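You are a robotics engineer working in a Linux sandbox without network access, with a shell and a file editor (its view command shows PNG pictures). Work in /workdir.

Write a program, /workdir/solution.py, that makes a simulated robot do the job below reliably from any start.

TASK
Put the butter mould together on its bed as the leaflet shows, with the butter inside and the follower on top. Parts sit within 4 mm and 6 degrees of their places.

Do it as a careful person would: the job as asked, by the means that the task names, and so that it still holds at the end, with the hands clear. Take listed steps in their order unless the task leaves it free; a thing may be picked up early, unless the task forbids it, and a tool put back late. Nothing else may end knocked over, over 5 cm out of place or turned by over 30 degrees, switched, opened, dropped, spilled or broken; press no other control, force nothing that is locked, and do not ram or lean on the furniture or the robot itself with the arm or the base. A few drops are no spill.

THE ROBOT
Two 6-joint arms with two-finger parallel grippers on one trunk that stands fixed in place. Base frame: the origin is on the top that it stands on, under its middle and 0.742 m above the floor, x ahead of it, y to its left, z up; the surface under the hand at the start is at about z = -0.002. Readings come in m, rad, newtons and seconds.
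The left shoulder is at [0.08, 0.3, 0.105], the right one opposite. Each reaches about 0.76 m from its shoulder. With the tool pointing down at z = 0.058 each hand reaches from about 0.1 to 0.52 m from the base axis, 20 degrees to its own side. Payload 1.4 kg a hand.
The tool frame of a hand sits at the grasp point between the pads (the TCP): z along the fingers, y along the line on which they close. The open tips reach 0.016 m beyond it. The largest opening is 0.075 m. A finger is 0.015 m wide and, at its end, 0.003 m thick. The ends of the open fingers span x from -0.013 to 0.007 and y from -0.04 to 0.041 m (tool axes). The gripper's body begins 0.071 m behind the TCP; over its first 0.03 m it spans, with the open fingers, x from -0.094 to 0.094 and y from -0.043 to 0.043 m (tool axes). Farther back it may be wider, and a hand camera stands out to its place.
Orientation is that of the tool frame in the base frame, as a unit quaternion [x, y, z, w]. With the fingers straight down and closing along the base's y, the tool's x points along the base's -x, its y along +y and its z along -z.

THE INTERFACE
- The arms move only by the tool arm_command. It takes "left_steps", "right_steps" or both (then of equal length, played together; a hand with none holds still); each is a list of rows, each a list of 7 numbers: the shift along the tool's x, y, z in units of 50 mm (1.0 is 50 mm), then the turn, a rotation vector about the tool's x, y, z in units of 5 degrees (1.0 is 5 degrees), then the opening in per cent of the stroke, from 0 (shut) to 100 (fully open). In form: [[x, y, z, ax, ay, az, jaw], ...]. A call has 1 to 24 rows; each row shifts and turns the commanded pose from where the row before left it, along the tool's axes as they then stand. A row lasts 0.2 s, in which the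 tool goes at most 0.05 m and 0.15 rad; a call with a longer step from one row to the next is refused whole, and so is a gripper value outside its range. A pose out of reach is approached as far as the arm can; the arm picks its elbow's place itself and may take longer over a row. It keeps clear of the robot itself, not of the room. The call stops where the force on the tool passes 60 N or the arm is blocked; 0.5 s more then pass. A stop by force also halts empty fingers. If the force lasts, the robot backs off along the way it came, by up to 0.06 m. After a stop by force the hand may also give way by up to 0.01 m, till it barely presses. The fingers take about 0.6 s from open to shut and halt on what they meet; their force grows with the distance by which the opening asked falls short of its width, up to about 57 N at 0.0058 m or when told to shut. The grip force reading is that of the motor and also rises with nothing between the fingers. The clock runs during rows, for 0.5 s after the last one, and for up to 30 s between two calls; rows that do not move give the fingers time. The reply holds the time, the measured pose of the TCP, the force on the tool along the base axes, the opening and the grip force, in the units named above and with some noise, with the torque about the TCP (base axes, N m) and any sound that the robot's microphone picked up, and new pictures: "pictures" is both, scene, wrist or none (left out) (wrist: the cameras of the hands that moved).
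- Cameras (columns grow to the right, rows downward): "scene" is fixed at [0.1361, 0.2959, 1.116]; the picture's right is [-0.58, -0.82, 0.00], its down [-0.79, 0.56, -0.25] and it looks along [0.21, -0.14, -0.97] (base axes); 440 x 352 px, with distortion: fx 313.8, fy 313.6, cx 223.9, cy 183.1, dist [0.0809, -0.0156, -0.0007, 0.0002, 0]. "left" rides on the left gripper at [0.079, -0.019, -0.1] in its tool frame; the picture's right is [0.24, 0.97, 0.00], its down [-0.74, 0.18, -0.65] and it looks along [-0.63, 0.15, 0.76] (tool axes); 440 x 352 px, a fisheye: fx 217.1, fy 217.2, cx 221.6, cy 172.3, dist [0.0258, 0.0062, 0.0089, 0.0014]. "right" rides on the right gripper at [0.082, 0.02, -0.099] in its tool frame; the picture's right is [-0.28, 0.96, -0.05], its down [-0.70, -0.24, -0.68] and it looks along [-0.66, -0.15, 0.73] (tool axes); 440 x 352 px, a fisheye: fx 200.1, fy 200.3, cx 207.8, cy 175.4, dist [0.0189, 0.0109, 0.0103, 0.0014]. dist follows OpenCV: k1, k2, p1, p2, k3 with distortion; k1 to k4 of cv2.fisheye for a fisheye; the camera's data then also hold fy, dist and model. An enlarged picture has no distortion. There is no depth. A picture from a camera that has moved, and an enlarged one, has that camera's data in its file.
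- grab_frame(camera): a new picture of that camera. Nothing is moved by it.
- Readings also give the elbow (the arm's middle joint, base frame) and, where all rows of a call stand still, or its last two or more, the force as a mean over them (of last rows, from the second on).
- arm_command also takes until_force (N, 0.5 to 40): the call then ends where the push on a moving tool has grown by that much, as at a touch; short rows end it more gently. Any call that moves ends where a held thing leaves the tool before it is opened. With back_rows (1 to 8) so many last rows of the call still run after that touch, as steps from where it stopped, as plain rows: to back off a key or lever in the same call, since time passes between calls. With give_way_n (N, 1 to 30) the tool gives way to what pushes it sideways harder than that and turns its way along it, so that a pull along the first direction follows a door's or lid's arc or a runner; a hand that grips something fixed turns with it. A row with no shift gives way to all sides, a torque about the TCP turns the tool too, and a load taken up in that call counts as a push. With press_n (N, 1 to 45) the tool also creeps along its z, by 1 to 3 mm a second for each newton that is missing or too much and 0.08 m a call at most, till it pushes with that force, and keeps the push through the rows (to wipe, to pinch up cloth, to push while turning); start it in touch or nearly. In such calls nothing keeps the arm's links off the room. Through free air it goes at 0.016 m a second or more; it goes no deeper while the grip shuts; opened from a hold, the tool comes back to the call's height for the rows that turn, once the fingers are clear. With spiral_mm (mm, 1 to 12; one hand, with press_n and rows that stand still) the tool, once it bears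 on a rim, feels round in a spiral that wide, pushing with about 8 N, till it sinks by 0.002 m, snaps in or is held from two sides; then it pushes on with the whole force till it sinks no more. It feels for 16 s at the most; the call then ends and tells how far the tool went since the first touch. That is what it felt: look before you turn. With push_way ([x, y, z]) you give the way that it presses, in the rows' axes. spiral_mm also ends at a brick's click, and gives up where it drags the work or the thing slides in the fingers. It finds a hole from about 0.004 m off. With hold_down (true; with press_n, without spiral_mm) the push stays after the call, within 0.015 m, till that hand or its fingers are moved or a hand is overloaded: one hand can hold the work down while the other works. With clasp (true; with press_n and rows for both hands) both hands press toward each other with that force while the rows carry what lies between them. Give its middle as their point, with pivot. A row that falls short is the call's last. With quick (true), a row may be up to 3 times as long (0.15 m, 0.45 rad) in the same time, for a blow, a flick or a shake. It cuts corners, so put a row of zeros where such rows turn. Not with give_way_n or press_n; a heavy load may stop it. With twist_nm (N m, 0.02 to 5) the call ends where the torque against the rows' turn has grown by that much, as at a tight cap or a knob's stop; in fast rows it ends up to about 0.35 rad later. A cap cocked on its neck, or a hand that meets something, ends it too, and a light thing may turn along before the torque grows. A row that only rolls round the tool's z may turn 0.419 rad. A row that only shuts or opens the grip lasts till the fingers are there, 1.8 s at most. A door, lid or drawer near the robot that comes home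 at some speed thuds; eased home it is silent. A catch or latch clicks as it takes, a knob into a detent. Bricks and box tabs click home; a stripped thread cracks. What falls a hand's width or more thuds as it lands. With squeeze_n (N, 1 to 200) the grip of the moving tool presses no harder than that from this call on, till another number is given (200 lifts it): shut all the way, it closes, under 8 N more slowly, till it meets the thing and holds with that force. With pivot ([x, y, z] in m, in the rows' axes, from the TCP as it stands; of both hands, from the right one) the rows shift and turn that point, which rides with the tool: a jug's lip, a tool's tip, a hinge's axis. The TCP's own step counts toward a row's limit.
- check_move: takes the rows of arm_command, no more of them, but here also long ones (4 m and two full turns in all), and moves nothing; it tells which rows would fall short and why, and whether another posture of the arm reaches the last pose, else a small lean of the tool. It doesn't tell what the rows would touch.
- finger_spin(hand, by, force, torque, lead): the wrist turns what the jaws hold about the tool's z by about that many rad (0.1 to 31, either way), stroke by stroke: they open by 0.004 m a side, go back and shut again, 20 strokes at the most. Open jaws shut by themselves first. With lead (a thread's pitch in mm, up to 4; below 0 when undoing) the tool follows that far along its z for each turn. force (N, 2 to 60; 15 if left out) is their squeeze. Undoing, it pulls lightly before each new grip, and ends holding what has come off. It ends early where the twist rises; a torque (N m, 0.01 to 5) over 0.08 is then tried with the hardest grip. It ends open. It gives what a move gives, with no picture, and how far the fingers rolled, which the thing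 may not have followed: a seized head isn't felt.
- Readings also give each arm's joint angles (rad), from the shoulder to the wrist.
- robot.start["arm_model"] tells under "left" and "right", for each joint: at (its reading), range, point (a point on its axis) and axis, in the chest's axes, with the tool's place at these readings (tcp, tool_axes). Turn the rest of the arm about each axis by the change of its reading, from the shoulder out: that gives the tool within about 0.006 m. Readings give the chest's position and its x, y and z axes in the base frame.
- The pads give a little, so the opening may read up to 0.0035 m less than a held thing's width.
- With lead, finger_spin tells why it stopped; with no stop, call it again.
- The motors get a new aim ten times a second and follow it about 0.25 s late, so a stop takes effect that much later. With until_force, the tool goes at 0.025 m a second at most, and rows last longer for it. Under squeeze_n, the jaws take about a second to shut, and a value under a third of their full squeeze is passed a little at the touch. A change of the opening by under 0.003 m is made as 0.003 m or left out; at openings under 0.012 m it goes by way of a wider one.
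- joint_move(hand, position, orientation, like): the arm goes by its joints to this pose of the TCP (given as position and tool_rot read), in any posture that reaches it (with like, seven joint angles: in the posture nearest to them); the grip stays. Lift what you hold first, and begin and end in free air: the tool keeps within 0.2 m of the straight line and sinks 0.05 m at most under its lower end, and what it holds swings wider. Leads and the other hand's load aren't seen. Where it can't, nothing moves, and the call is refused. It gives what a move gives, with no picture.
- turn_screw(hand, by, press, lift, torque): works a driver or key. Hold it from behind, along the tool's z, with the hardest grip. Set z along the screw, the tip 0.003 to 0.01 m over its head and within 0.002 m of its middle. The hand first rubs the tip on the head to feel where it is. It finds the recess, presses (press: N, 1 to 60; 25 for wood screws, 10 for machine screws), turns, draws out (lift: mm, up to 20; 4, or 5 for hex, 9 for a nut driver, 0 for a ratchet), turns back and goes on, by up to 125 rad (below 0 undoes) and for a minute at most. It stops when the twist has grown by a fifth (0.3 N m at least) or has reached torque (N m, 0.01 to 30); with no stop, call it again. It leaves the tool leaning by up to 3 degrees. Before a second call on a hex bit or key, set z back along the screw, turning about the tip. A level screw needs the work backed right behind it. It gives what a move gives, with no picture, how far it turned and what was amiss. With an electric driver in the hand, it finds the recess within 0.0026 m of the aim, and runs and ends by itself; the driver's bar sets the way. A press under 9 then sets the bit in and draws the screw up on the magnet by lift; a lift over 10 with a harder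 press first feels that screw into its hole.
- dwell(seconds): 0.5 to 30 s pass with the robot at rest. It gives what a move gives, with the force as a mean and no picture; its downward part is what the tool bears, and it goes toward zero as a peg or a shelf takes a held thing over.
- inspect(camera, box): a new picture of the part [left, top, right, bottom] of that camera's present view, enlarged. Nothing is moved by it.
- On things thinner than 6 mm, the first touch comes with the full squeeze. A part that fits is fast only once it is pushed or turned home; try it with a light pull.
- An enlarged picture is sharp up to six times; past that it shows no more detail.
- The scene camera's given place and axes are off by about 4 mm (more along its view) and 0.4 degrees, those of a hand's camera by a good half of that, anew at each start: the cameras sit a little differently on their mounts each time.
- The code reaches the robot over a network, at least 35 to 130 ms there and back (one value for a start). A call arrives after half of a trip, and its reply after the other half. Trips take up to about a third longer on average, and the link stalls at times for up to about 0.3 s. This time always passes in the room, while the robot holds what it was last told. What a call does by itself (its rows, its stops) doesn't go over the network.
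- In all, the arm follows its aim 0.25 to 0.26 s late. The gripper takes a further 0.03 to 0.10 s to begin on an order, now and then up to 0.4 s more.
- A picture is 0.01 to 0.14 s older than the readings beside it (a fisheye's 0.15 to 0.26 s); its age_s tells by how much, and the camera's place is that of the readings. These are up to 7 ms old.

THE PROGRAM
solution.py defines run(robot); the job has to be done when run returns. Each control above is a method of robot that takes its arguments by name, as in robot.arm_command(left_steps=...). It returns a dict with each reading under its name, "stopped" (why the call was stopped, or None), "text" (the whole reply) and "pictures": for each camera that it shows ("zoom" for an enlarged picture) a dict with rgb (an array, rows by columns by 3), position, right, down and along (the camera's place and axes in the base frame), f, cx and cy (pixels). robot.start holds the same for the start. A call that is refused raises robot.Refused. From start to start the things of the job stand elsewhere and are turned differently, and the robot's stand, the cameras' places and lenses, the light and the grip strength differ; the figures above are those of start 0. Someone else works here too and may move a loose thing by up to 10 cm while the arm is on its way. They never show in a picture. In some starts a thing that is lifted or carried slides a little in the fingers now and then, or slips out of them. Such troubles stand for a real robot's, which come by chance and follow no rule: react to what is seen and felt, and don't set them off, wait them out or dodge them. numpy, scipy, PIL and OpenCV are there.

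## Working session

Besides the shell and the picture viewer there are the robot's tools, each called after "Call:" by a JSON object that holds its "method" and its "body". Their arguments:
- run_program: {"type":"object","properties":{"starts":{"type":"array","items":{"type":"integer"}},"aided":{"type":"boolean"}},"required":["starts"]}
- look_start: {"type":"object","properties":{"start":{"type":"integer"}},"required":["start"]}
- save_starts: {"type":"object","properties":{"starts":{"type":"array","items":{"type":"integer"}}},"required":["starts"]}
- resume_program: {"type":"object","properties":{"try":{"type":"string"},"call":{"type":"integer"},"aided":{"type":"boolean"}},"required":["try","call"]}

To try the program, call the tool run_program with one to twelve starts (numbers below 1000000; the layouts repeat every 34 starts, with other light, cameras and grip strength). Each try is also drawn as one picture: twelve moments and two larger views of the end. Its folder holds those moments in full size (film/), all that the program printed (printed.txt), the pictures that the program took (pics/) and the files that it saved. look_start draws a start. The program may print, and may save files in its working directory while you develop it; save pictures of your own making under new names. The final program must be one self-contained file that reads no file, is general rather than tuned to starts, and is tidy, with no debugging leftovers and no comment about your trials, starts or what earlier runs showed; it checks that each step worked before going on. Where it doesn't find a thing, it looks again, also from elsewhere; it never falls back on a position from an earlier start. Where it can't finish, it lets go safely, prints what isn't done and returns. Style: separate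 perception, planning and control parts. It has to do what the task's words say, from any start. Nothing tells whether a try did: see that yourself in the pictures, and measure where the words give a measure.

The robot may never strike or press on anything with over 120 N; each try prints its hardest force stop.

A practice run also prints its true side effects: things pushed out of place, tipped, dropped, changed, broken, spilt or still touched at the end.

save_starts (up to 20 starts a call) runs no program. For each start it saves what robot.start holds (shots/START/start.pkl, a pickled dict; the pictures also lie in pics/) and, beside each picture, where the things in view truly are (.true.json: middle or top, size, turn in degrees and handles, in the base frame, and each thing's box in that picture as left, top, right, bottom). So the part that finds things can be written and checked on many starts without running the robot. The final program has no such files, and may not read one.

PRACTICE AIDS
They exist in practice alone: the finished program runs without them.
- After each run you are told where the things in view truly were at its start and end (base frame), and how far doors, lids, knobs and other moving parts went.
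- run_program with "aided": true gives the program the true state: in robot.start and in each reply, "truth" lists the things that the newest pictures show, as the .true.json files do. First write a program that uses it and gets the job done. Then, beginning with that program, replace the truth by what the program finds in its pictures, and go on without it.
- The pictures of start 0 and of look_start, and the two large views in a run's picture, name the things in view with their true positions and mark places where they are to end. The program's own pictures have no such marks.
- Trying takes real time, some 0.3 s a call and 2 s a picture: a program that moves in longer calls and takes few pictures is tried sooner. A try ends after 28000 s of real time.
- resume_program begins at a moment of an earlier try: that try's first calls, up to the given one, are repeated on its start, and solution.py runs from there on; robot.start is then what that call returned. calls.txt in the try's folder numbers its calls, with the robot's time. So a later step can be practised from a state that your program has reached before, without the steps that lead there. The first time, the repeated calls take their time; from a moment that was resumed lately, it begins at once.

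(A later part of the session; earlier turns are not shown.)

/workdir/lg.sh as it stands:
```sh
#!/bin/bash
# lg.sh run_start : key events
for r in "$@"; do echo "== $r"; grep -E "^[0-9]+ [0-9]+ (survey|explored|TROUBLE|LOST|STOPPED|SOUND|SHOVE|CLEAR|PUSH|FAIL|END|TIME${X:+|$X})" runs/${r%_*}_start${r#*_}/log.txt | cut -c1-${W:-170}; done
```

```bash
cd /workdir; rm -rf runs/068*/pics /tmp/final_068.py; grep -n "debug\|REC" src/*.py | grep -vE "^\S+\s*(if .*: )?debug(_save)?\(" | cut -c1-170; sort -n /tmp/mem.log | tail -1; X="MAKEWAY" W=175 ./lg.sh 068_546 068_548 068_550 068_551 068_552 068_553 068_556 068_560 068_562 | grep -v "PUSH bar\|STOPPED"
```

```text
src/e_search.py:108:    TIMES, DIRECTIONS = 3, 12
src/e_search.py:120:        edges = (cv2.GaussianBlur(cv2.dilate(merit * np.sin(angle - k * np.pi / self.DIRECTIONS) ** 16, block), (0, 0), 0.8)
src/e_search.py:121:                 for k in range(self.DIRECTIONS))
src/e_search.py:141:        return np.rint(np.arctan2(along[..., 1], along[..., 0]) / np.pi * self.DIRECTIONS).astype(int) % self.DIRECTIONS
2831 1153
== 068_546
43 208 survey [] 1.07
547 1111 TROUBLE the pin does not go in
1058 1952 END <422.6 52.2 21.2 -0.0 -0.0 -176.5> 1.07 sid 0.3/0.1 sid 0.0/0.5 end 0.0/0.0 end 0.0/0.0 but 1.9/1.3 bar 0.9/0.1 bar 0.6/0.6 pin 0.6/0.0 pin 0.0/0.0 fol 0.5/0.3
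1058 1952 TIME real 1952 wait 1425 sim 1162
== 068_548
43 201 survey [] 0.99
607 1281 TROUBLE stopped in row 19 (left hand): the held thing left the tool; the commanded pose is now the measured one
609 1283 LOST pin <221.1 -4.3 54.3 -21.2 -80.3 -23.8>
644 1326 explored []
1007 1997 END <340.3 195.0 17.0 -0.0 -0.0 -137.7> 0.99 sid 0.4/0.2 sid 0.7/0.2 end 0.0/0.0 end 0.0/0.0 but 4.3/2.2 fol 0.7/0.4 bar 0.8/0.4 bar 1.1/0.9 pin 0.6/0.0 pin 0.6/0.0
1007 1997 TIME real 1997 wait 1380 sim 1170
== 068_550
43 201 survey [] 0.94
1028 1956 END <328.4 144.1 15.5 -0.0 -0.0 -126.2> 0.94 sid 0.3/0.1 sid 0.4/0.3 end 0.0/0.0 end 0.0/0.0 but 1.4/2.2 fol 1.1/0.4 bar 0.7/1.5 bar 0.4/1.2 pin 0.5/0.0 pin 0.6/0.0
1028 1956 TIME real 1956 wait 1415 sim 1134
== 068_551
43 218 survey [] 0.95
887 1700 END <295.3 -27.2 16.0 0.0 0.0 -89.4> 0.95 sid 0.7/0.6 sid 0.6/0.3 end 0.0/0.0 end 0.0/0.0 but 0.6/1.5 fol 1.6/0.2 bar 1.1/0.5 bar 1.0/0.6 pin 0.6/0.0 pin 0.9/0.0
887 1700 TIME real 1700 wait 1176 sim 959
== 068_552
43 180 survey [] 0.93
608 1287 TROUBLE stopped in row 9 (left hand): the held thing left the tool; the commanded pose is now the measured one
610 1288 LOST pin <241.8 -41.5 36.4 -98.2 -36.1 -109.0>
641 1329 explored []
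892 1745 END <270.0 165.5 16.5 -0.0 -0.0 -126.9> 0.93 sid 0.3/0.2 sid 0.3/0.3 end 0.0/0.0 end 0.0/0.0 but 0.8/0.3 fol 0.7/0.4 bar 1.0/0.5 bar 0.7/0.6 pin 0.7/0.0 pin 0.8/0.0
892 1745 TIME real 1745 wait 1195 sim 954
== 068_553
43 222 survey [] 0.96
425 932 TROUBLE the bar does not go in
769 1790 SHOVE butter 10.71 1.54 left <576.3 186.1 4.6 -0.6 0.2 67.8> <583.8 200.8 4.6 -0.6 0.2 57.8>
983 2089 PUSH follower 2.52 left 0.50
1052 2201 END <321.8 137.7 17.8 -0.0 -0.0 -137.1> 0.96 sid 0.3/0.3 sid 0.5/0.4 end 0.0/0.0 end 0.0/0.0 bar 0.6/0.9 bar 0.7/0.8 pin 0.5/0.0 pin 0.8/0.0 but 0.5/0.7 fol 0.2/0.7
1052 2201 TIME real 2201 wait 1436 sim 1222
== 068_556
43 211 survey [] 0.95
879 1681 END <342.2 128.5 17.4 -0.0 -0.0 -140.3> 0.95 sid 0.3/0.2 sid 1.0/0.5 end 0.0/0.0 end 0.7/0.0 but 1.9/1.3 fol 0.3/1.5 bar 1.3/0.5 bar 1.3/2.0 pin 0.6/0.0 pin 0.3/0.0
879 1681 TIME real 1681 wait 1168 sim 933
== 068_560
40 211 survey [] 0.98
352 775 TROUBLE the bar is not where it was
367 801 LOST bar <303.9 -256.1 -4.8 0.3 -0.3 -2.0>
394 839 explored []
614 1297 MAKEWAY right
880 1796 END <297.8 -71.5 17.7 -0.0 -0.0 -99.0> 0.98 sid 1.0/0.8 sid 0.9/0.0 end 0.0/0.0 end 0.0/0.0 but 0.2/0.2 fol 1.4/0.4 bar 0.2/0.2 pin 0.3/0.0 pin 0.5/0.0 bar 0.9/0.7
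880 1796 TIME real 1796 wait 1213 sim 997
== 068_562
43 206 survey [] 1.01
836 1597 END <310.2 164.7 17.8 -0.0 -0.0 -122.7> 1.01 sid 0.6/0.5 sid 0.6/0.1 end 0.0/0.0 end 0.0/0.0 but 2.2/0.2 fol 0.9/0.3 bar 0.9/0.5 bar 0.9/1.3 pin 0.7/0.0 pin 0.0/0.0
836 1597 TIME real 1597 wait 1100 sim 890
```

```bash
cd /workdir && cat build.py && ls src && wc -l src/*.py
```

```text
import glob,re,ast
text=''.join(open(f).read() for f in sorted(glob.glob('/workdir/src/*.py')))
out=[l for l in text.split('\n') if not re.match(r'\s*(if .*: )?debug(_save)?\(',l)]
text='\n'.join(out).rstrip()+'\n\n\ndef run(robot):\n    Job(robot).run()\n'
ast.parse(text);assert 'debug' not in text and 'REC' not in text
open('/workdir/solution.py','w').write(text);print(len(out),'lines')
a_head.py
b_shapes.py
c_kit.py
d_vision.py
e_search.py
f_scene.py
g_room.py
h_route.py
i_control.py
j_job.py
   201 src/a_head.py
   236 src/b_shapes.py
   223 src/c_kit.py
   265 src/d_vision.py
   366 src/e_search.py
   571 src/f_scene.py
   185 src/g_room.py
   518 src/h_route.py
   212 src/i_control.py
   447 src/j_job.py
  3224 total
```

```bash
cd /workdir && sed -i "s/'REC' not in text/'REC.' not in text/" build.py && python build.py && python -m pyflakes solution.py; awk 'length>120' solution.py | wc -l; sed -n 1,700p solution.py
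```

```text
3185 lines
111
"""Assembles the butter mould: sides, ends, tie bars, pins, butter, follower.

The file has five parts: geometry and models, perception, planning, control, and the job itself.
Poses are 4x4 matrices, lengths are metres and angles radians unless a name says otherwise.
"""
import contextlib
import functools
import itertools

import cv2
import numpy as np
from scipy import ndimage, optimize
from scipy.spatial import ConvexHull
from scipy.spatial.distance import cdist
from scipy.spatial.transform import Rotation

cv2.setNumThreads(1)

MM = 0.001
DEG = np.pi / 180
UP = np.array([0.0, 0.0, 1.0])
HANDS = ("left", "right")


class Trouble(Exception):
    """A step did not work."""


MISHAPS = (Trouble, ValueError, IndexError, ArithmeticError, cv2.error)     # a picture may also defeat the arithmetic


# ======================================================================================
# Geometry
# ======================================================================================

def norm(v):
    return np.sqrt(np.einsum("...i,...i->...", v, v))


def unit(v):
    v = np.asarray(v, float)
    return v / np.maximum(norm(v), 1e-12)[..., None]


def in_batches(function, size, *arrays):
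    """Applies a function to so many rows of the arrays at a time, which spares memory."""
    return np.concatenate([function(*(array[first:first + size] for array in arrays))
                           for first in range(0, max(len(arrays[0]), 1), size)])


def wrap(angle):
    return (angle + np.pi) % (2 * np.pi) - np.pi


def pose(rotation=None, position=(0, 0, 0)):
    out = np.eye(4)
    if rotation is not None:
        out[:3, :3] = rotation
    out[:3, 3] = position
    return out


def shift(x=0.0, y=0.0, z=0.0):
    return pose(None, (x, y, z))


def turn(x=0.0, y=0.0, z=0.0):
    return pose(cv2.Rodrigues(np.array([x, y, z], float))[0])


def inverse(t):
    out = np.zeros_like(t)
    back = np.swapaxes(t[..., :3, :3], -1, -2)
    out[..., :3, :3] = back
    out[..., :3, 3] = -np.einsum("...ij,...j->...i", back, t[..., :3, 3])
    out[..., 3, 3] = 1
    return out


def apply(t, points):
    return np.asarray(points, float) @ t[:3, :3].T + t[:3, 3]


def rotvec(rotation):
    return Rotation.from_matrix(rotation[..., :3, :3]).as_rotvec()


def nudged(t, twist):
    """The pose shifted by twist[:3] and turned by twist[3:] in its own axes."""
    return t @ shift(*twist[:3]) @ turn(*twist[3:])


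def twist_between(a, b):
    """The twist for which nudged(a, twist) is b."""
    step = inverse(a) @ b
    return np.concatenate([step[..., :3, 3], rotvec(step)], axis=-1)


def size_of(twist, lever=0.12):
    """The larger of a twist's shift and of how far it turns the end of a lever."""
    return max(norm(twist[:3]), lever * norm(twist[3:]))


def blend(a, b, share):
    return nudged(a, twist_between(a, b) * share)


def carry(t):
    """The matrix that turns a twist of the pose t into the same motion of the frame it is given in."""
    out = np.zeros((6, 6))
    out[:3, :3] = out[3:, 3:] = t[:3, :3]
    out[:3, 3:] = np.cross(t[:3, 3], t[:3, :3].T).T
    return out


def heading(t):
    return np.arctan2(t[1, 0], t[0, 0])


def lean(t):
    """The angle between the pose's z axis and the vertical."""
    return np.arccos(np.clip(t[2, 2], -1, 1))


def axis_turns(axis, angles):
    """Rotation matrices about the x (0), y (1) or z (2) axis."""
    i, j = (axis + 1) % 3, (axis + 2) % 3
    out = np.zeros(np.shape(angles) + (3, 3))
    out[..., axis, axis] = 1
    out[..., i, i] = out[..., j, j] = np.cos(angles)
    out[..., j, i] = np.sin(angles)
    out[..., i, j] = -np.sin(angles)
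    return out


class Kinematics:
    """One arm. Its joints are swing, shoulder, elbow, wrist pitch, wrist yaw and roll."""

    SHOULDER_OUT, SHOULDER_HEIGHT = 0.02, 0.105
    UPPER, FORE, FORE_BEND, WRIST = 0.264, 0.25224, 0.24017, 0.074
    TOOL = np.array([0.0441, 0.0, 0.16625])
    LOW = np.array([-2.58, -1.535, 0.30, -1.535, -1.535, -2.059])
    HIGH = np.array([2.58, 2.059, 3.05, 1.535, 1.535, 2.059])

    def __init__(self, hand):
        self.side = 1 if hand == "left" else -1
        self.foot = np.array([0.06, 0.3 * self.side, 0.0])
        self.offsets = np.zeros(6)      # from the joints' readings to their true angles

    def limits(self):
        """The lowest and highest readings; the true angles have to keep within the joints' ranges as well."""
        return self.LOW - np.minimum(self.offsets, 0), self.HIGH - np.maximum(self.offsets, 0)

    def confine(self, q):
        """The nearest readings that the joints can take; an overstretched arm is drawn back along its line."""
        low, high = self.limits()
        return np.clip(q + np.maximum(low - q, 0)[..., 2:3] * (0, -0.49, 1, -0.51, 0, 0), low, high)

    def chain(self, q):
        """Shoulder, elbow, wrist pitch and wrist yaw points, and the tool pose."""
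        q = np.asarray(q, float)
        out = np.stack([np.cos(q[..., 0]), np.sin(q[..., 0]), 0 * q[..., 0]], -1)
        points = [self.foot + self.SHOULDER_OUT * out + self.SHOULDER_HEIGHT * UP]
        pitch = q[..., 1] + q[..., 2] + q[..., 3]
        links = ((self.UPPER, q[..., 1]), (self.FORE, q[..., 1] + q[..., 2] - self.FORE_BEND), (self.WRIST, pitch))
        for length, angle in links:
            points.append(points[-1] + length * (np.sin(angle)[..., None] * out + np.cos(angle)[..., None] * UP))
        tool = np.zeros(q.shape[:-1] + (4, 4))
        tool[..., :3, :3] = (axis_turns(2, q[..., 0]) @ axis_turns(1, pitch)
                             @ axis_turns(0, q[..., 4]) @ axis_turns(2, q[..., 5]))
        tool[..., :3, 3] = points[-1] + tool[..., :3, :3] @ self.TOOL
        tool[..., 3, 3] = 1
        return np.stack(points, -2), tool

    def forward(self, q):
        return self.chain(q)[1]

    def jacobian(self, q):
        """The tool's twist for a turn of each joint, as columns."""
        return twist_between(self.forward(q), self.forward(q + 1e-5 * np.eye(6))).T / 1e-5

    def solve(self, tool):
        """Joint angles for tool poses; margin() tells whether the arm can take them."""
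        wrist = tool[..., :3, 3] - tool[..., :3, :3] @ self.TOOL - self.foot
        swing = np.arctan2(wrist[..., 1], wrist[..., 0])
        r = axis_turns(2, -swing) @ tool[..., :3, :3]
        pitch = np.arctan2(r[..., 0, 2], r[..., 2, 2]) % (2 * np.pi)
        yaw = -np.arcsin(np.clip(r[..., 1, 2], -1, 1))
        roll = np.arctan2(r[..., 1, 0], r[..., 1, 1])
        out = norm(wrist[..., :2]) - self.SHOULDER_OUT - self.WRIST * np.sin(pitch)
        up = wrist[..., 2] - self.SHOULDER_HEIGHT - self.WRIST * np.cos(pitch)
        cosine = (out ** 2 + up ** 2 - self.UPPER ** 2 - self.FORE ** 2) / (2 * self.UPPER * self.FORE)
        bend = np.arccos(np.clip(cosine, -1, 1)) - np.maximum(cosine - 1, 0)
        shoulder = np.arctan2(out, up) - np.arctan2(self.FORE * np.sin(bend), self.UPPER + self.FORE * np.cos(bend))
        elbow = bend + self.FORE_BEND
        return np.stack([swing, shoulder, elbow, pitch - shoulder - elbow, yaw, roll], -1)

    def margin(self, q):
        """The angle left to the nearest joint limit; negative where out of reach."""
        low, high = self.limits()
        return np.minimum(q - low, high - q).min(-1)


# ======================================================================================
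# Models of the things
# ======================================================================================

TABLE, WALNUT, MAPLE, TEAK, BRASS, BUTTER, BEECH, WHITE, HOLE, ROBOT = range(10)
TINTS, TINT_SPREADS = np.array([       # counted from the table's tint
    [(0.0, 0.0, 0.0), (0.3, 0.055, 0.028)], [(-0.5, 0.3, 0.16), (0.33, 0.2, 0.09)],
    [(-0.15, 0.53, 0.03), (0.4, 0.2, 0.1)], [(-0.55, 0.55, 0.19), (0.4, 0.27, 0.12)],
    [(-0.35, 0.7, -0.07), (0.45, 0.35, 0.1)], [(0.35, 0.44, -0.16), (0.25, 0.2, 0.07)],
    [(0.0, 0.46, 0.04), (0.35, 0.16, 0.09)], [(0.5, -0.1, -0.03), (0.2, 0.12, 0.06)],
    [(-1.2, 0.0, 0.05), (0.4, 0.2, 0.1)], [(-0.8, -0.35, -0.03), (0.4, 0.2, 0.1)]], np.float32).transpose(1, 0, 2)
TINT_AXES = np.array([(0.25, 0.35, 0.15), (0.95, 0.07, -0.87), (0.825, -1.2, 0.375)], np.float32)


def tint(rgb):
    """Lightness, warmth and redness; their differences do not depend on exposure or colour cast."""
    return np.log(np.asarray(rgb, np.float32) + 10) @ TINT_AXES.T


class Hue:
    """The tints that a material may have; once a thing has been seen closely, they are known better."""

    def __init__(self, material):
        self.material, self.mean, self.spread, self.sightings = material, TINTS[material], TINT_SPREADS[material], 0

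    def learn(self, tints):
        self.sightings += 1
        self.mean = self.mean + (np.median(tints, 0) - self.mean) * np.float32((0.6, 0.8, 1)) / self.sightings
        self.spread = TINT_SPREADS[self.material] * np.float32((1, 1, 1) if self.material == BRASS else (1, 0.9, 0.5))

    def suits(self, tints, mean=None):
        """The logarithm of each tint's likelihood."""
        if self.material == BRASS:       # it cannot have too little blue
            tints = tints - np.maximum(tints[..., 1:2] - 0.9, 0) * TINT_AXES[:, 2] / TINT_AXES[1, 2]
        sharpness = np.log(TINT_SPREADS[self.material] / self.spread).sum()
        return sharpness - 0.5 * norm((tints - (self.mean if mean is None else mean)) / self.spread) ** 2


class Shape:
    """Convex solids, given in mm, with sample points along the edges that a camera can see."""

    def __init__(self, scale=1.0, spacing=1.5):
        self.mm, self.spacing = scale * MM, spacing
        self.hulls, self.materials, self.planes, self.lines, self.blocks = [], [], [], [], []

    def line(self, a, b, radius=(0, 0), outward=(0, 0, 0), hand=0, crease=False):
        """An edge. With a radius it is the outline of a rounded part, on one hand of its core."""
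        a, b = np.array(a, float), np.array(b, float)
        count = max(1, int(norm(b - a) / self.spacing))
        for share in (np.arange(count) + 0.5) / count:
            self.lines.append([*(a + share * (b - a)), *unit(b - a), radius[0] + share * (radius[1] - radius[0]),
                               *outward, hand, crease])

    def ring(self, x, y, z, radius):
        for a in np.linspace(0, 2 * np.pi, int(2 * np.pi * radius / self.spacing) + 4, endpoint=False):
            c, s = np.cos(a), np.sin(a)
            self.lines.append([x + radius * c, y + radius * s, z, -s, c, 0, 0, 0, 0, 0, 0, 0])

    def solid(self, points, material, edges=True):
        hull = ConvexHull(np.array(points, float))
        self.hulls.append(hull.points[hull.vertices] * self.mm)
        self.materials.append(material)
        self.planes.append(np.unique(hull.equations.round(5), axis=0))
        for i, j in [(i, j) for i, near in enumerate(hull.neighbors) for j in near if edges and i < j]:
            if hull.equations[i, :3] @ hull.equations[j, :3] < 0.8:
                self.line(*hull.points[np.intersect1d(hull.simplices[i], hull.simplices[j])], crease=True)

    def box(self, spans, material, cuts=(), edges=True):
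        """A box given by its three spans, less the boxes in cuts."""
        pieces = [np.array(spans, float)]
        for cut in np.array(cuts, float):
            left = []
            for piece in pieces:
                if (piece[:, 0] >= cut[:, 1]).any() or (piece[:, 1] <= cut[:, 0]).any():
                    left.append(piece)
                    continue
                for axis, end in itertools.product((1, 0, 2), (0, 1)):
                    if piece[axis, 0] < cut[axis, end] < piece[axis, 1]:
                        left.append(piece.copy())
                        left[-1][axis, 1 - end] = piece[axis, end] = cut[axis, end]
            pieces = left
        for piece in pieces:
            self.solid(list(itertools.product(*piece)), material, edges)

    def rounded_box(self, spans, radius, material):
        core = np.array(spans, float) + (radius, -radius)
        corners = np.array(list(itertools.product(*core)))
        signs = np.array(list(itertools.product((-1, 1), repeat=3)))
        self.solid(np.concatenate([corners + signs * way * radius for way in np.eye(3)]), material, False)
        for i, j in itertools.combinations(range(8), 2):
            if signs[i] @ signs[j] == 1:
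                for hand in (-1, 0, 1):
                    self.line(corners[i], corners[j], (radius, radius), unit(signs[i] + signs[j]), hand)

    def turned(self, profile, material, x=0.0, y=0.0, rings=()):
        """A convex round part on an upright axis, from its (height, radius) profile."""
        angles = np.arange(12) * np.pi / 6
        self.solid([(x + r * np.cos(a), y + r * np.sin(a), z) for z, r in profile for a in angles], material, False)
        for (z0, r0), (z1, r1) in zip(profile, profile[1:]):
            for hand in (-1, 1) if abs(z1 - z0) > 3 else ():
                self.line((x, y, z0), (x, y, z1), (r0, r1), hand=hand)
        for i in rings:
            self.ring(x, y, *profile[i])

    def hole(self, x, y, z, radius):
        self.turned([(z - 1, radius), (z + 0.05, radius)], HOLE, x, y, rings=[1])

    def finish(self, *blocks):
        """Packs the shape for use; blocks are the boxes that a hand has to keep off."""
        rows = np.array(self.lines, float).reshape(-1, 12)
        rows = rows[np.unique((rows[:, [0, 1, 2, 10]] * (1, 1, 1, 9) / self.spacing * 1.5).round(), axis=0,
                              return_index=True)[1]]
        across = unit(np.cross(rows[:, 3:6], (0.21, 0.47, 0.86)))
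        filled = 0
        for a in np.arange(8) * np.pi / 4:
            probe = rows[:, :3] + 0.3 * (np.cos(a) * across + np.sin(a) * np.cross(rows[:, 3:6], across))
            filled = filled + np.any([(probe @ p[:, :3].T + p[:, 3]).max(1, initial=-9) < 0 for p in self.planes], 0)
        rows = rows[(rows[:, 11] == 0) | ((filled != 4) & (filled != 8))]
        self.cores, self.tangents, self.radii = rows[:, :3] * self.mm, rows[:, 3:6], rows[:, 6] * self.mm
        self.outwards, self.hands = rows[:, 7:10], rows[:, 10]
        self.owners = np.concatenate([np.full(len(p), i) for i, p in enumerate(self.planes)])
        self.planes = np.concatenate(self.planes) * (1, 1, 1, self.mm) + (0, 0, 0, 0.02 * MM)
        self.materials, self.hue = np.array(self.materials), Hue(self.materials[0])
        self.corners = np.concatenate(self.hulls)
        self.centre = (self.corners.min(0) + self.corners.max(0)) / 2
        self.radius = norm(self.corners - self.centre).max()
        self.blocks = np.array(blocks, float).reshape(-1, 3, 2) * self.mm
        return self

    def edges(self, eye):
        """Edge points and their directions as seen from a point, hidden ones included."""
        sight = unit(self.cores - eye)
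        aside = unit(np.cross(self.tangents, sight)) * self.hands[:, None]
        bevel = norm(self.outwards) > 0
        facing = np.where(self.hands == 0, -(sight * self.outwards).sum(1) - 0.1, (aside * self.outwards).sum(1))
< truncated lines 341-398 >
...e self.parent.world @ self.local

    def lineage(self):
        return [self] + (self.parent.lineage() if self.parent else [])

    def attach(self, parent):
        self.local = self.world if parent is None else inverse(parent.world) @ self.world
        self.parent = parent


class Body(Frame):
    """A shape at a pose; misses counts the looks in a row that have not shown it where it should be."""

    misses = 0

    def __init__(self, kind, shape, local=None, parent=None):
        super().__init__(local, parent)
        self.kind, self.shape = kind, shape

    @property
    def centre(self):
        return apply(self.world, self.shape.centre)


def gaps_to(blocks, points):
    """The distance of each point from the nearest box; below zero inside."""
    beyond = np.abs(points[:, None] - np.float32(blocks.mean(2))) - np.float32(np.ptp(blocks, axis=2) / 2)
    outside = np.maximum(beyond, 0)
    inside = np.minimum(np.maximum(np.maximum(beyond[..., 0], beyond[..., 1]), beyond[..., 2]), 0)
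    return (np.sqrt(np.einsum("pbi,pbi->pb", outside, outside)) + inside).min(1)


def dots(shape, spacing=0.025, upward=None):
    """A grid of points through each of a shape's blocks; it may have another spacing upward."""
    return np.concatenate([np.stack(np.meshgrid(*(np.linspace(low, high, int((high - low) / step) + 2) for (low, high), step
                                                  in zip(block, (spacing, spacing, upward or spacing)))), -1).reshape(-1, 3)
                           for block in shape.blocks])


def gaps_between(bodies, points):
    """The distance of each point from the nearest of the bodies."""
    return np.min([gaps_to(body.shape.blocks, apply(inverse(body.world), points)) for body in bodies], 0)


class Kit:
    """The mould's parts at one scale, and where they belong on the bed and in the holder.

    The bed's frame has its origin in the middle of the mould's floor, x along the grooves and
    y toward the pin holes. A part's origin is in the middle of its underside; a bar's lies under
    its head, with x toward the tip, and a pin's in its head, with z away from the tip.
    """

    MASSES = dict(side=0.14, end=0.03, bar=0.03, pin=0.05, butter=0.22, follower=0.08, block=0.08)

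    def __init__(self, scale):
        self.scale, self.mm = scale, scale * MM
        spacings = dict(bed=2, holder=3, side=1.5, end=1.5, bar=1, pin=0.7, butter=2, follower=1.5, block=2)
        self.shapes = {kind: getattr(self, kind)(Shape(scale, spacing)) for kind, spacing in spacings.items()}
        self.pinched_butter = self.butter(Shape(scale, 2), 50.7)
        self.pinched_butter.hue = self.shapes["butter"].hue

    def at(self, x=0.0, y=0.0, z=0.0, degrees=0.0):
        return shift(x * self.mm, y * self.mm, z * self.mm) @ turn(z=degrees * DEG)

    def body(self, kind, local=None, parent=None):
        return Body(kind, self.shapes[kind], local, parent)

    @staticmethod
    def bed(shape):
        plate = [about(0, 269.6), (-75, 80), (-22, 0)]
        shape.box(plate, WALNUT, [[about(0, 211.6), about(y, 17.2), (-8, 1)] for y in (-37, 37)])
        bolts = list(itertools.product((-122, 122), (-60, 65)))
        for x, y in bolts:
            shape.solid([(x + 5.6 * np.sin(a), y + 5.6 * np.cos(a), z)
                         for a in np.arange(6) * np.pi / 3 for z in (0, 4)], WHITE)
        for x in (-82, 82):
            shape.hole(x, 55, 0, 5.25)
        return shape.finish(plate, *[[about(x, 12), about(y, 12), (0, 4)] for x, y in bolts])

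    @staticmethod
    def holder(shape):
        plate = [about(0, 236), about(0, 156), (0, 18)]
        shape.box(plate, TEAK)
        return shape.finish(plate)

    @staticmethod
    def side(shape):
        board = [about(0, 210), about(0, 16), (0, 66)]
        mortises = [[about(x, 19.8), (-9, 9), (29.6, 44)] for x in (-82, 82)]
        dados = [[about(x, 13.4), (2, 9), (-1, 67)] for x in (-58, 58)]
        shape.box(board, MAPLE, mortises + dados)
        return shape.finish(board)

    @staticmethod
    def end(shape):
        board = [about(0, 68.4), about(0, 12), (0, 58)]
        shape.rounded_box(board, 1.3, MAPLE)
        return shape.finish(board)

    @staticmethod
    def bar(shape):
        head, shaft = [about(0, 24), about(0, 26), (0, 24)], [(12, 121), about(0, 17.9), (0, 12)]
        shape.rounded_box(head, 2.0, TEAK)
        shape.solid(list(itertools.product(*shaft)) + list(itertools.product([127], about(0, 12.4), (2.4, 9.6))), TEAK)
        shape.hole(113, 0, 12, 4.1)
        return shape.finish(head, [(12, 127), about(0, 18), (0, 12)])

    @staticmethod
    def pin(shape):
        shape.turned([(-8, 9), (6, 9), (8, 7)], BRASS, rings=[0, 1, 2])
        shape.turned([(-52, 2), (-46, 3.5), (-8, 3.5)], BRASS, rings=[0])
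        return shape.finish([about(0, 17), about(0, 17), (-8, 8)], [about(0, 7), about(0, 7), (-52, -8)])

    @staticmethod
    def butter(shape, width=53):
        pat = [about(0, 98), about(0, width), (0, 46)]
        shape.rounded_box(pat, 5.0, BUTTER)
        return shape.finish(pat)

    @staticmethod
    def follower(shape):
        plate = [about(0, 100.8), about(0, 55.8), (0, 18)]
        shape.rounded_box(plate, 2.0, BEECH)
        shape.turned([(18, 10.5), (41, 10.5)], BEECH)
        shape.turned([(41, 13), (43, 15), (51, 15), (53, 13)], BEECH, rings=[1, 2])
        return shape.finish(plate, [about(0, 28), about(0, 28), (18, 53)])

    @staticmethod
    def block(shape):
        block = [about(0, 90), about(0, 44), about(0, 32)]
        shape.box(block, TEAK)
        return shape.finish(block)

    def in_holder(self):
        return [("side", self.at(0, 6, 5)), ("side", self.at(0, 56, 5)),
                ("end", self.at(-55, -56, 5)), ("end", self.at(55, -56, 5))]

    def seats(self):
        """Where the parts belong on the bed, in the leaflet's order."""
        return dict(side=[self.at(0, -37, -8), self.at(0, 37, -8, 180)],
                    end=[self.at(x, 0, 0, 90) for x in (-58, 58)],
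                    bar=[self.at(x, -57.5, 21.6, 90) for x in (-82, 82)],
                    pin=[self.at(x, 55.3, 41.6) for x in (-82, 82)],
                    butter=[self.at()], follower=[self.at(z=46)])

    def flips(self, kind):
        """The four half turns, none included, that leave a part's bounding box as it is."""
        middle = shift(*self.shapes[kind].centre)
        return middle @ np.array([turn(*np.pi * axis) for axis in np.eye(4, 3)[::-1]]) @ inverse(middle)

    def symmetries(self, kind):
        if kind == "pin":
            return np.array([turn(z=k * np.pi / 12) for k in range(24)])
        return self.flips(kind)[:dict(side=1, bar=1, block=1, follower=2).get(kind, 4)]

    def lying(self, kind, x=0.0, y=0.0):
        """A thing turned by so many degrees about its x axis and then the y axis, resting on a level top."""
        turned, shape = turn(y=y * DEG) @ turn(x=x * DEG), self.shapes[kind]
        return shift(*-apply(turned, shape.centre)[:2], -apply(turned, shape.corners)[:, 2].min()) @ turned

    def rests(self, kind, fallen=False):
        """The ways in which a thing is laid out, the usual one first, and those in which it may land."""
        laid = dict(pin=[(0, -82.5), (180, 0), (0, -110), (0, -62)], block=[(0, 0), (90, 0), (0, 90)]).get(kind, [(0, 0)])
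        landed = dict(side=[(90, 0), (-90, 0)], end=[(90, 0), (0, 90)], bar=[(90, 2), (-90, 2), (180, 6)],
                      butter=[(90, 0), (0, 90)], follower=[(90, 0), (111, 0), (180, 0)]).get(kind, [])
        return [self.lying(kind, *degrees) for degrees in laid + landed * fallen]


def leaflet(scale, foot):
    """A card that leans back, toward the y of its foot's pose, with the room for its prop behind it."""
    shape = Shape(scale, 6)
    shape.box([about(0, 420), (0, 2), (0, 306)], WHITE)
    return Body("leaflet", shape.finish([about(0, 424), (0, 110), (0, 308)]), foot @ turn(x=-30 * DEG))


def robot_shape(*boxes, guards=()):
    """Guards are boxes that hide nothing from a camera, but that hands and parts have to keep out of."""
    shape = Shape()
    for spans in boxes:
        shape.box(spans, ROBOT, edges=False)
    return shape.finish(*boxes, *guards)


class Figure:
    """The bulk of one arm: solids that hide things from a camera, and balls that keep it off them."""

    FINGER = np.array([(16, -3, 7, 3), (-15, -29, 10, 7.5), (-37, -49, 12, 17), (-48, -66, 13, 22),
                       (-54, -90, 13, 24), (-71, -92, 13, 24)], float)     # z, least x, most x, thickness
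    FINGER_EDGES = np.array([[(-1.4, -0.05, 15.8), (-5, -0.3, 13), (-16.1, -0.35, 0), (-33.9, 0.8, -20), (-48.9, 1.8, -37)],
                             [(6.2, 0.3, 15.9), (8.5, 2.0, 12), (7.7, 4.55, 0), (8.3, 7.1, -15), (8.1, 13.8, -30)]])
    PALM = robot_shape([(-100, 12), (-45, 45), (-92, -62)], [(-75, -13), (-31, 31), (-200, -92)])
    LINKS = [robot_shape([(-33, 33), (-38, 38), (-35, 295)]),
             robot_shape([(-92, -28), (-32, 32), (0, 280)], [(-92, 38), (-48, 48), (-38, 75)]),
             robot_shape([(-92, 36), (-38, 38), (-112, 35)])]
    CAMERA = robot_shape([(-16, 16), (-16, 16), (-20, 14)])

    def __init__(self, hand, mount):
        self.kin, self.mount = Kinematics(hand), mount
        self.fingers = {sign: self.finger(sign) for sign in (-1, 1)}
        self.gloves = {sign: self.glove(sign) for sign in (-1, 1)}
        self.stalk = Shape()
        ends = np.array([(-20, 0, -120), mount[:3, 3] / MM - (0, 0, 5)])
        self.stalk.solid([end + (0, y, z) for end in ends for y in (-7, 7) for z in (-7, 7)], ROBOT, False)
        self.stalk.finish()

    @classmethod
    def finger(cls, sign):
        """The part of a finger by whose outline its own camera finds its place."""
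        shape, edges = Shape(1.0, 1.0), cls.FINGER_EDGES * (1, sign, 1)
        shape.line(*edges[:, 0])
        for i in range(edges.shape[1] - 1):
            inner, outer = edges[:, i:i + 2]
            shape.solid([*inner, *outer, *(outer * (1, 0.1, 1))], ROBOT, False)
            shape.line(*inner)
            shape.line(*outer)
        return shape.finish()

    @classmethod
    def glove(cls, sign):
        shape = Shape()
        for upper, lower in zip(cls.FINGER, cls.FINGER[1:]):
            shape.solid([(x, sign * y, z + 0.5) for z, x0, x1, thick in (upper, lower)
                         for x in (x0 - 1, x1) for y in (-0.4, thick + 0.5)], ROBOT, False)
        return shape.finish()

    def link_poses(self, q):
        q = np.asarray(q, float)
        points = self.kin.chain(q)[0]
        out = np.zeros(q.shape[:-1] + (3, 4, 4))
        out[..., :3, :3] = axis_turns(2, q[..., :1]) @ axis_turns(1, np.cumsum(q[..., 1:4], -1))
        out[..., :3, 3], out[..., 3, 3] = points[..., [0, 1, 3], :], 1
        return out

    def hand_balls(self, opening):
        """Centres (tool frame) and radii of balls that cover the hand, with some room to spare."""
        balls = []
        for z in (14.5, 10, 4, -4, -14, -26, -38, -50, -62):
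            x0, x1, thick = (np.interp(-z, -self.FINGER[:, 0], self.FINGER[:, i]) for i in (1, 2, 3))
            r = thick / 2
            for x in np.linspace(x0 + r, x1 - r, int((x1 - x0) / max(thick, 9)) + 1):
                balls += [(x, sign * (opening / MM / 2 + r), z, r + (15 - z) * 0.07) for sign in (-1, 1)]
        balls += [(x, y, -80, 22) for x in (-84, -44, -4) for y in (-29, 0, 29)]
        balls += [(-50, 0, -112, 45), (-44, 0, -140, 40), (-44, 0, -170, 45)]
        camera = self.mount[:3, 3] / MM
        balls += [(*camera, 25), (*(0.65 * camera + (-7, 0, -45)), 14), (*(0.35 * camera + (-13, 0, -80)), 14)]
        return np.array(balls) * MM

    def arm_balls(self, q):
        """Centres (world) and radii of balls that cover upper arm, forearm and wrist."""
        local = np.array([(0, 0, 70, 45), (0, 0, 135, 42), (0, 0, 200, 42), (1, 0, 0, 58), (1, -55, 40, 55),
                          (1, -60, 110, 42), (1, -60, 175, 42), (2, 0, -74, 50), (2, -55, -55, 48), (2, -60, 0, 50)])
        poses = self.link_poses(q)[..., local[:, 0], :3, :]
        centres = poses[..., 3] + (poses[..., 0] * local[:, 1:2] + poses[..., 2] * local[:, 2:3]) * MM
        return centres, local[:, 3] * MM


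def robot_stand():
    """The arms' feet and the mast between them."""
    foot = robot_shape([(-44, 44), (-107, 107), (-20, -3)], *[[(-x, x), (-y, y), (0, 75)] for x, y in ((37, 20), (30, 30), (20, 37))],
                       *[[(-x, x + 12), (-y, y), (72, 138)] for x, y in ((40, 28), (30, 40), (18, 48))],
                       guards=[[(-36, 36), (-100, 100), (-10, 53)]])
    mast = robot_shape(*[[(-x, x), (-y, y), (-10, 70)] for x, y in ((50, 18), (38, 38), (18, 50))], [(-40, 28), (-28, 28), (0, 130)])
    pole = robot_shape([(-22, 22), (-22, 22), (0, 750)])
    return [Body("robot", foot, shift(*Kinematics(hand).foot)) for hand in HANDS] + [
        Body("robot", mast), Body("robot", pole, shift(z=0.08) @ turn(y=-16 * DEG))]


# ======================================================================================
# Perception
# ======================================================================================

class Picture:
    """One picture with its lens; frame is the camera's pose, robot lists the solids that may be in its way."""

    table = np.zeros(3)     # the table's tint
    ground = None           # how well each pixel suits what is known to be there

    def __init__(self, data, frame, robot=()):
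        self.rgb, self.frame, self.robot = np.ascontiguousarray(data["rgb"]), frame, list(robot)
        self.focal = np.array([data["f"], data.get("fy", data["f"])])
        self.middle = np.array([data["cx"], data["cy"]]) - 0.5
        self.fisheye = data.get("model") == "fisheye"
        self.dist = np.array(data.get("dist", np.zeros(4)), float)[:4 if self.fisheye else 2]
        self.size = np.array(self.rgb.shape[1::-1])
        self.smooth = cv2.GaussianBlur(self.rgb.astype(np.uint16) << 8, (0, 0), 0.7)
        self.valid = np.zeros(self.rgb.shape[:2], bool)
        self.valid[2:-2, 2:-2] = True
        if self.fisheye:
            rows, columns = np.indices(self.valid.shape, sparse=True)
            self.valid &= np.hypot(columns - self.middle[0], rows - self.middle[1]) < 1.02 * self.focal[0]

    @staticmethod
    def placed(data):
        """The camera pose that comes with a picture."""
        axes = np.stack([data["right"], data["down"], data["along"]], 1)
        return pose(Rotation.from_matrix(axes).as_matrix(), data["position"])

    @property
    def mover(self):
        """The frame by which the camera stands in the world."""
        return self.frame.lineage()[-1]

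    def reduced(self, times):
        rgb = cv2.resize(self.rgb, None, fx=1 / times, fy=1 / times, interpolation=cv2.INTER_AREA)
        (f, fy), (cx, cy) = self.focal / times, (self.middle + 0.5) / times
python3.13: No module named pyflakes
```

```bash
cd /workdir && wc solution.py && awk '{ if (length>120) c[int(length/5)*5]++ } END {for (k in c) print k, c[k]}' solution.py | sort -n; which black ruff yapf autopep8 pylint flake8; grep -n -i -E "trial|start [0-9]|earlier|tried|debug|TODO|XXX|hack|print\(" solution.py
```

```text
  3188  20726 173859 solution.py
120 36
125 35
130 17
135 16
140 5
145 2
1286:        """Forgets an earlier lesson that is far at odds with all the others."""
1602:        def scores(trials):
1603:            turned = np.einsum("nij,pj->npi", axis_turns(2, trials[:, 2]), points) * trials[:, 3, None, None]
1604:            placed = turned + np.column_stack([trials[:, :2], np.full(len(trials), self.level)])[:, None]
1606:            return whites @ np.where(inside > 0, 1, -0.7) / len(points) - 3 * (trials[:, 3] - 1) ** 2
1610:        trials = middle + random.uniform(-1, 1, (4000, 4)) * (0.75, 0.75, 0.7, 0.07)
1612:            trials = trials[np.argsort(-in_batches(scores, 250, trials))[:30]]
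1614:            trials = np.vstack([trials, np.repeat(trials, 15, 0) + steps])
1615:        x, y, angle, scale = trials[0]
1616:        if scores(trials[:1])[0] > 0.15:
1630:        body, best, tried = group[0], (0.1, None, None), []
1637:            if support < 0.15 or any(norm(twist_between(old, where) * (20, 20, 20, 1, 1, 1)) < 0.05 for old in tried):
1639:            tried.append(where)
3042:            print("Stopped: %s." % trouble)
3150:        """Takes the held part toward its goals; it is set down if that keeps failing or has undone an earlier step."""
3184:        print("Not in place: %s." % ", ".join(undone) if undone else "The mould is put together.")which: no black in (/usr/local/sbin:/usr/local/bin:/usr/sbin:/usr/bin:/sbin:/bin)
which: no ruff in (/usr/local/sbin:/usr/local/bin:/usr/sbin:/usr/bin:/sbin:/bin)
which: no yapf in (/usr/local/sbin:/usr/local/bin:/usr/sbin:/usr/bin:/sbin:/bin)
which: no autopep8 in (/usr/local/sbin:/usr/local/bin:/usr/sbin:/usr/bin:/sbin:/bin)
which: no pylint in (/usr/local/sbin:/usr/local/bin:/usr/sbin:/usr/bin:/sbin:/bin)
which: no flake8 in (/usr/local/sbin:/usr/local/bin:/usr/sbin:/usr/bin:/sbin:/bin)
```

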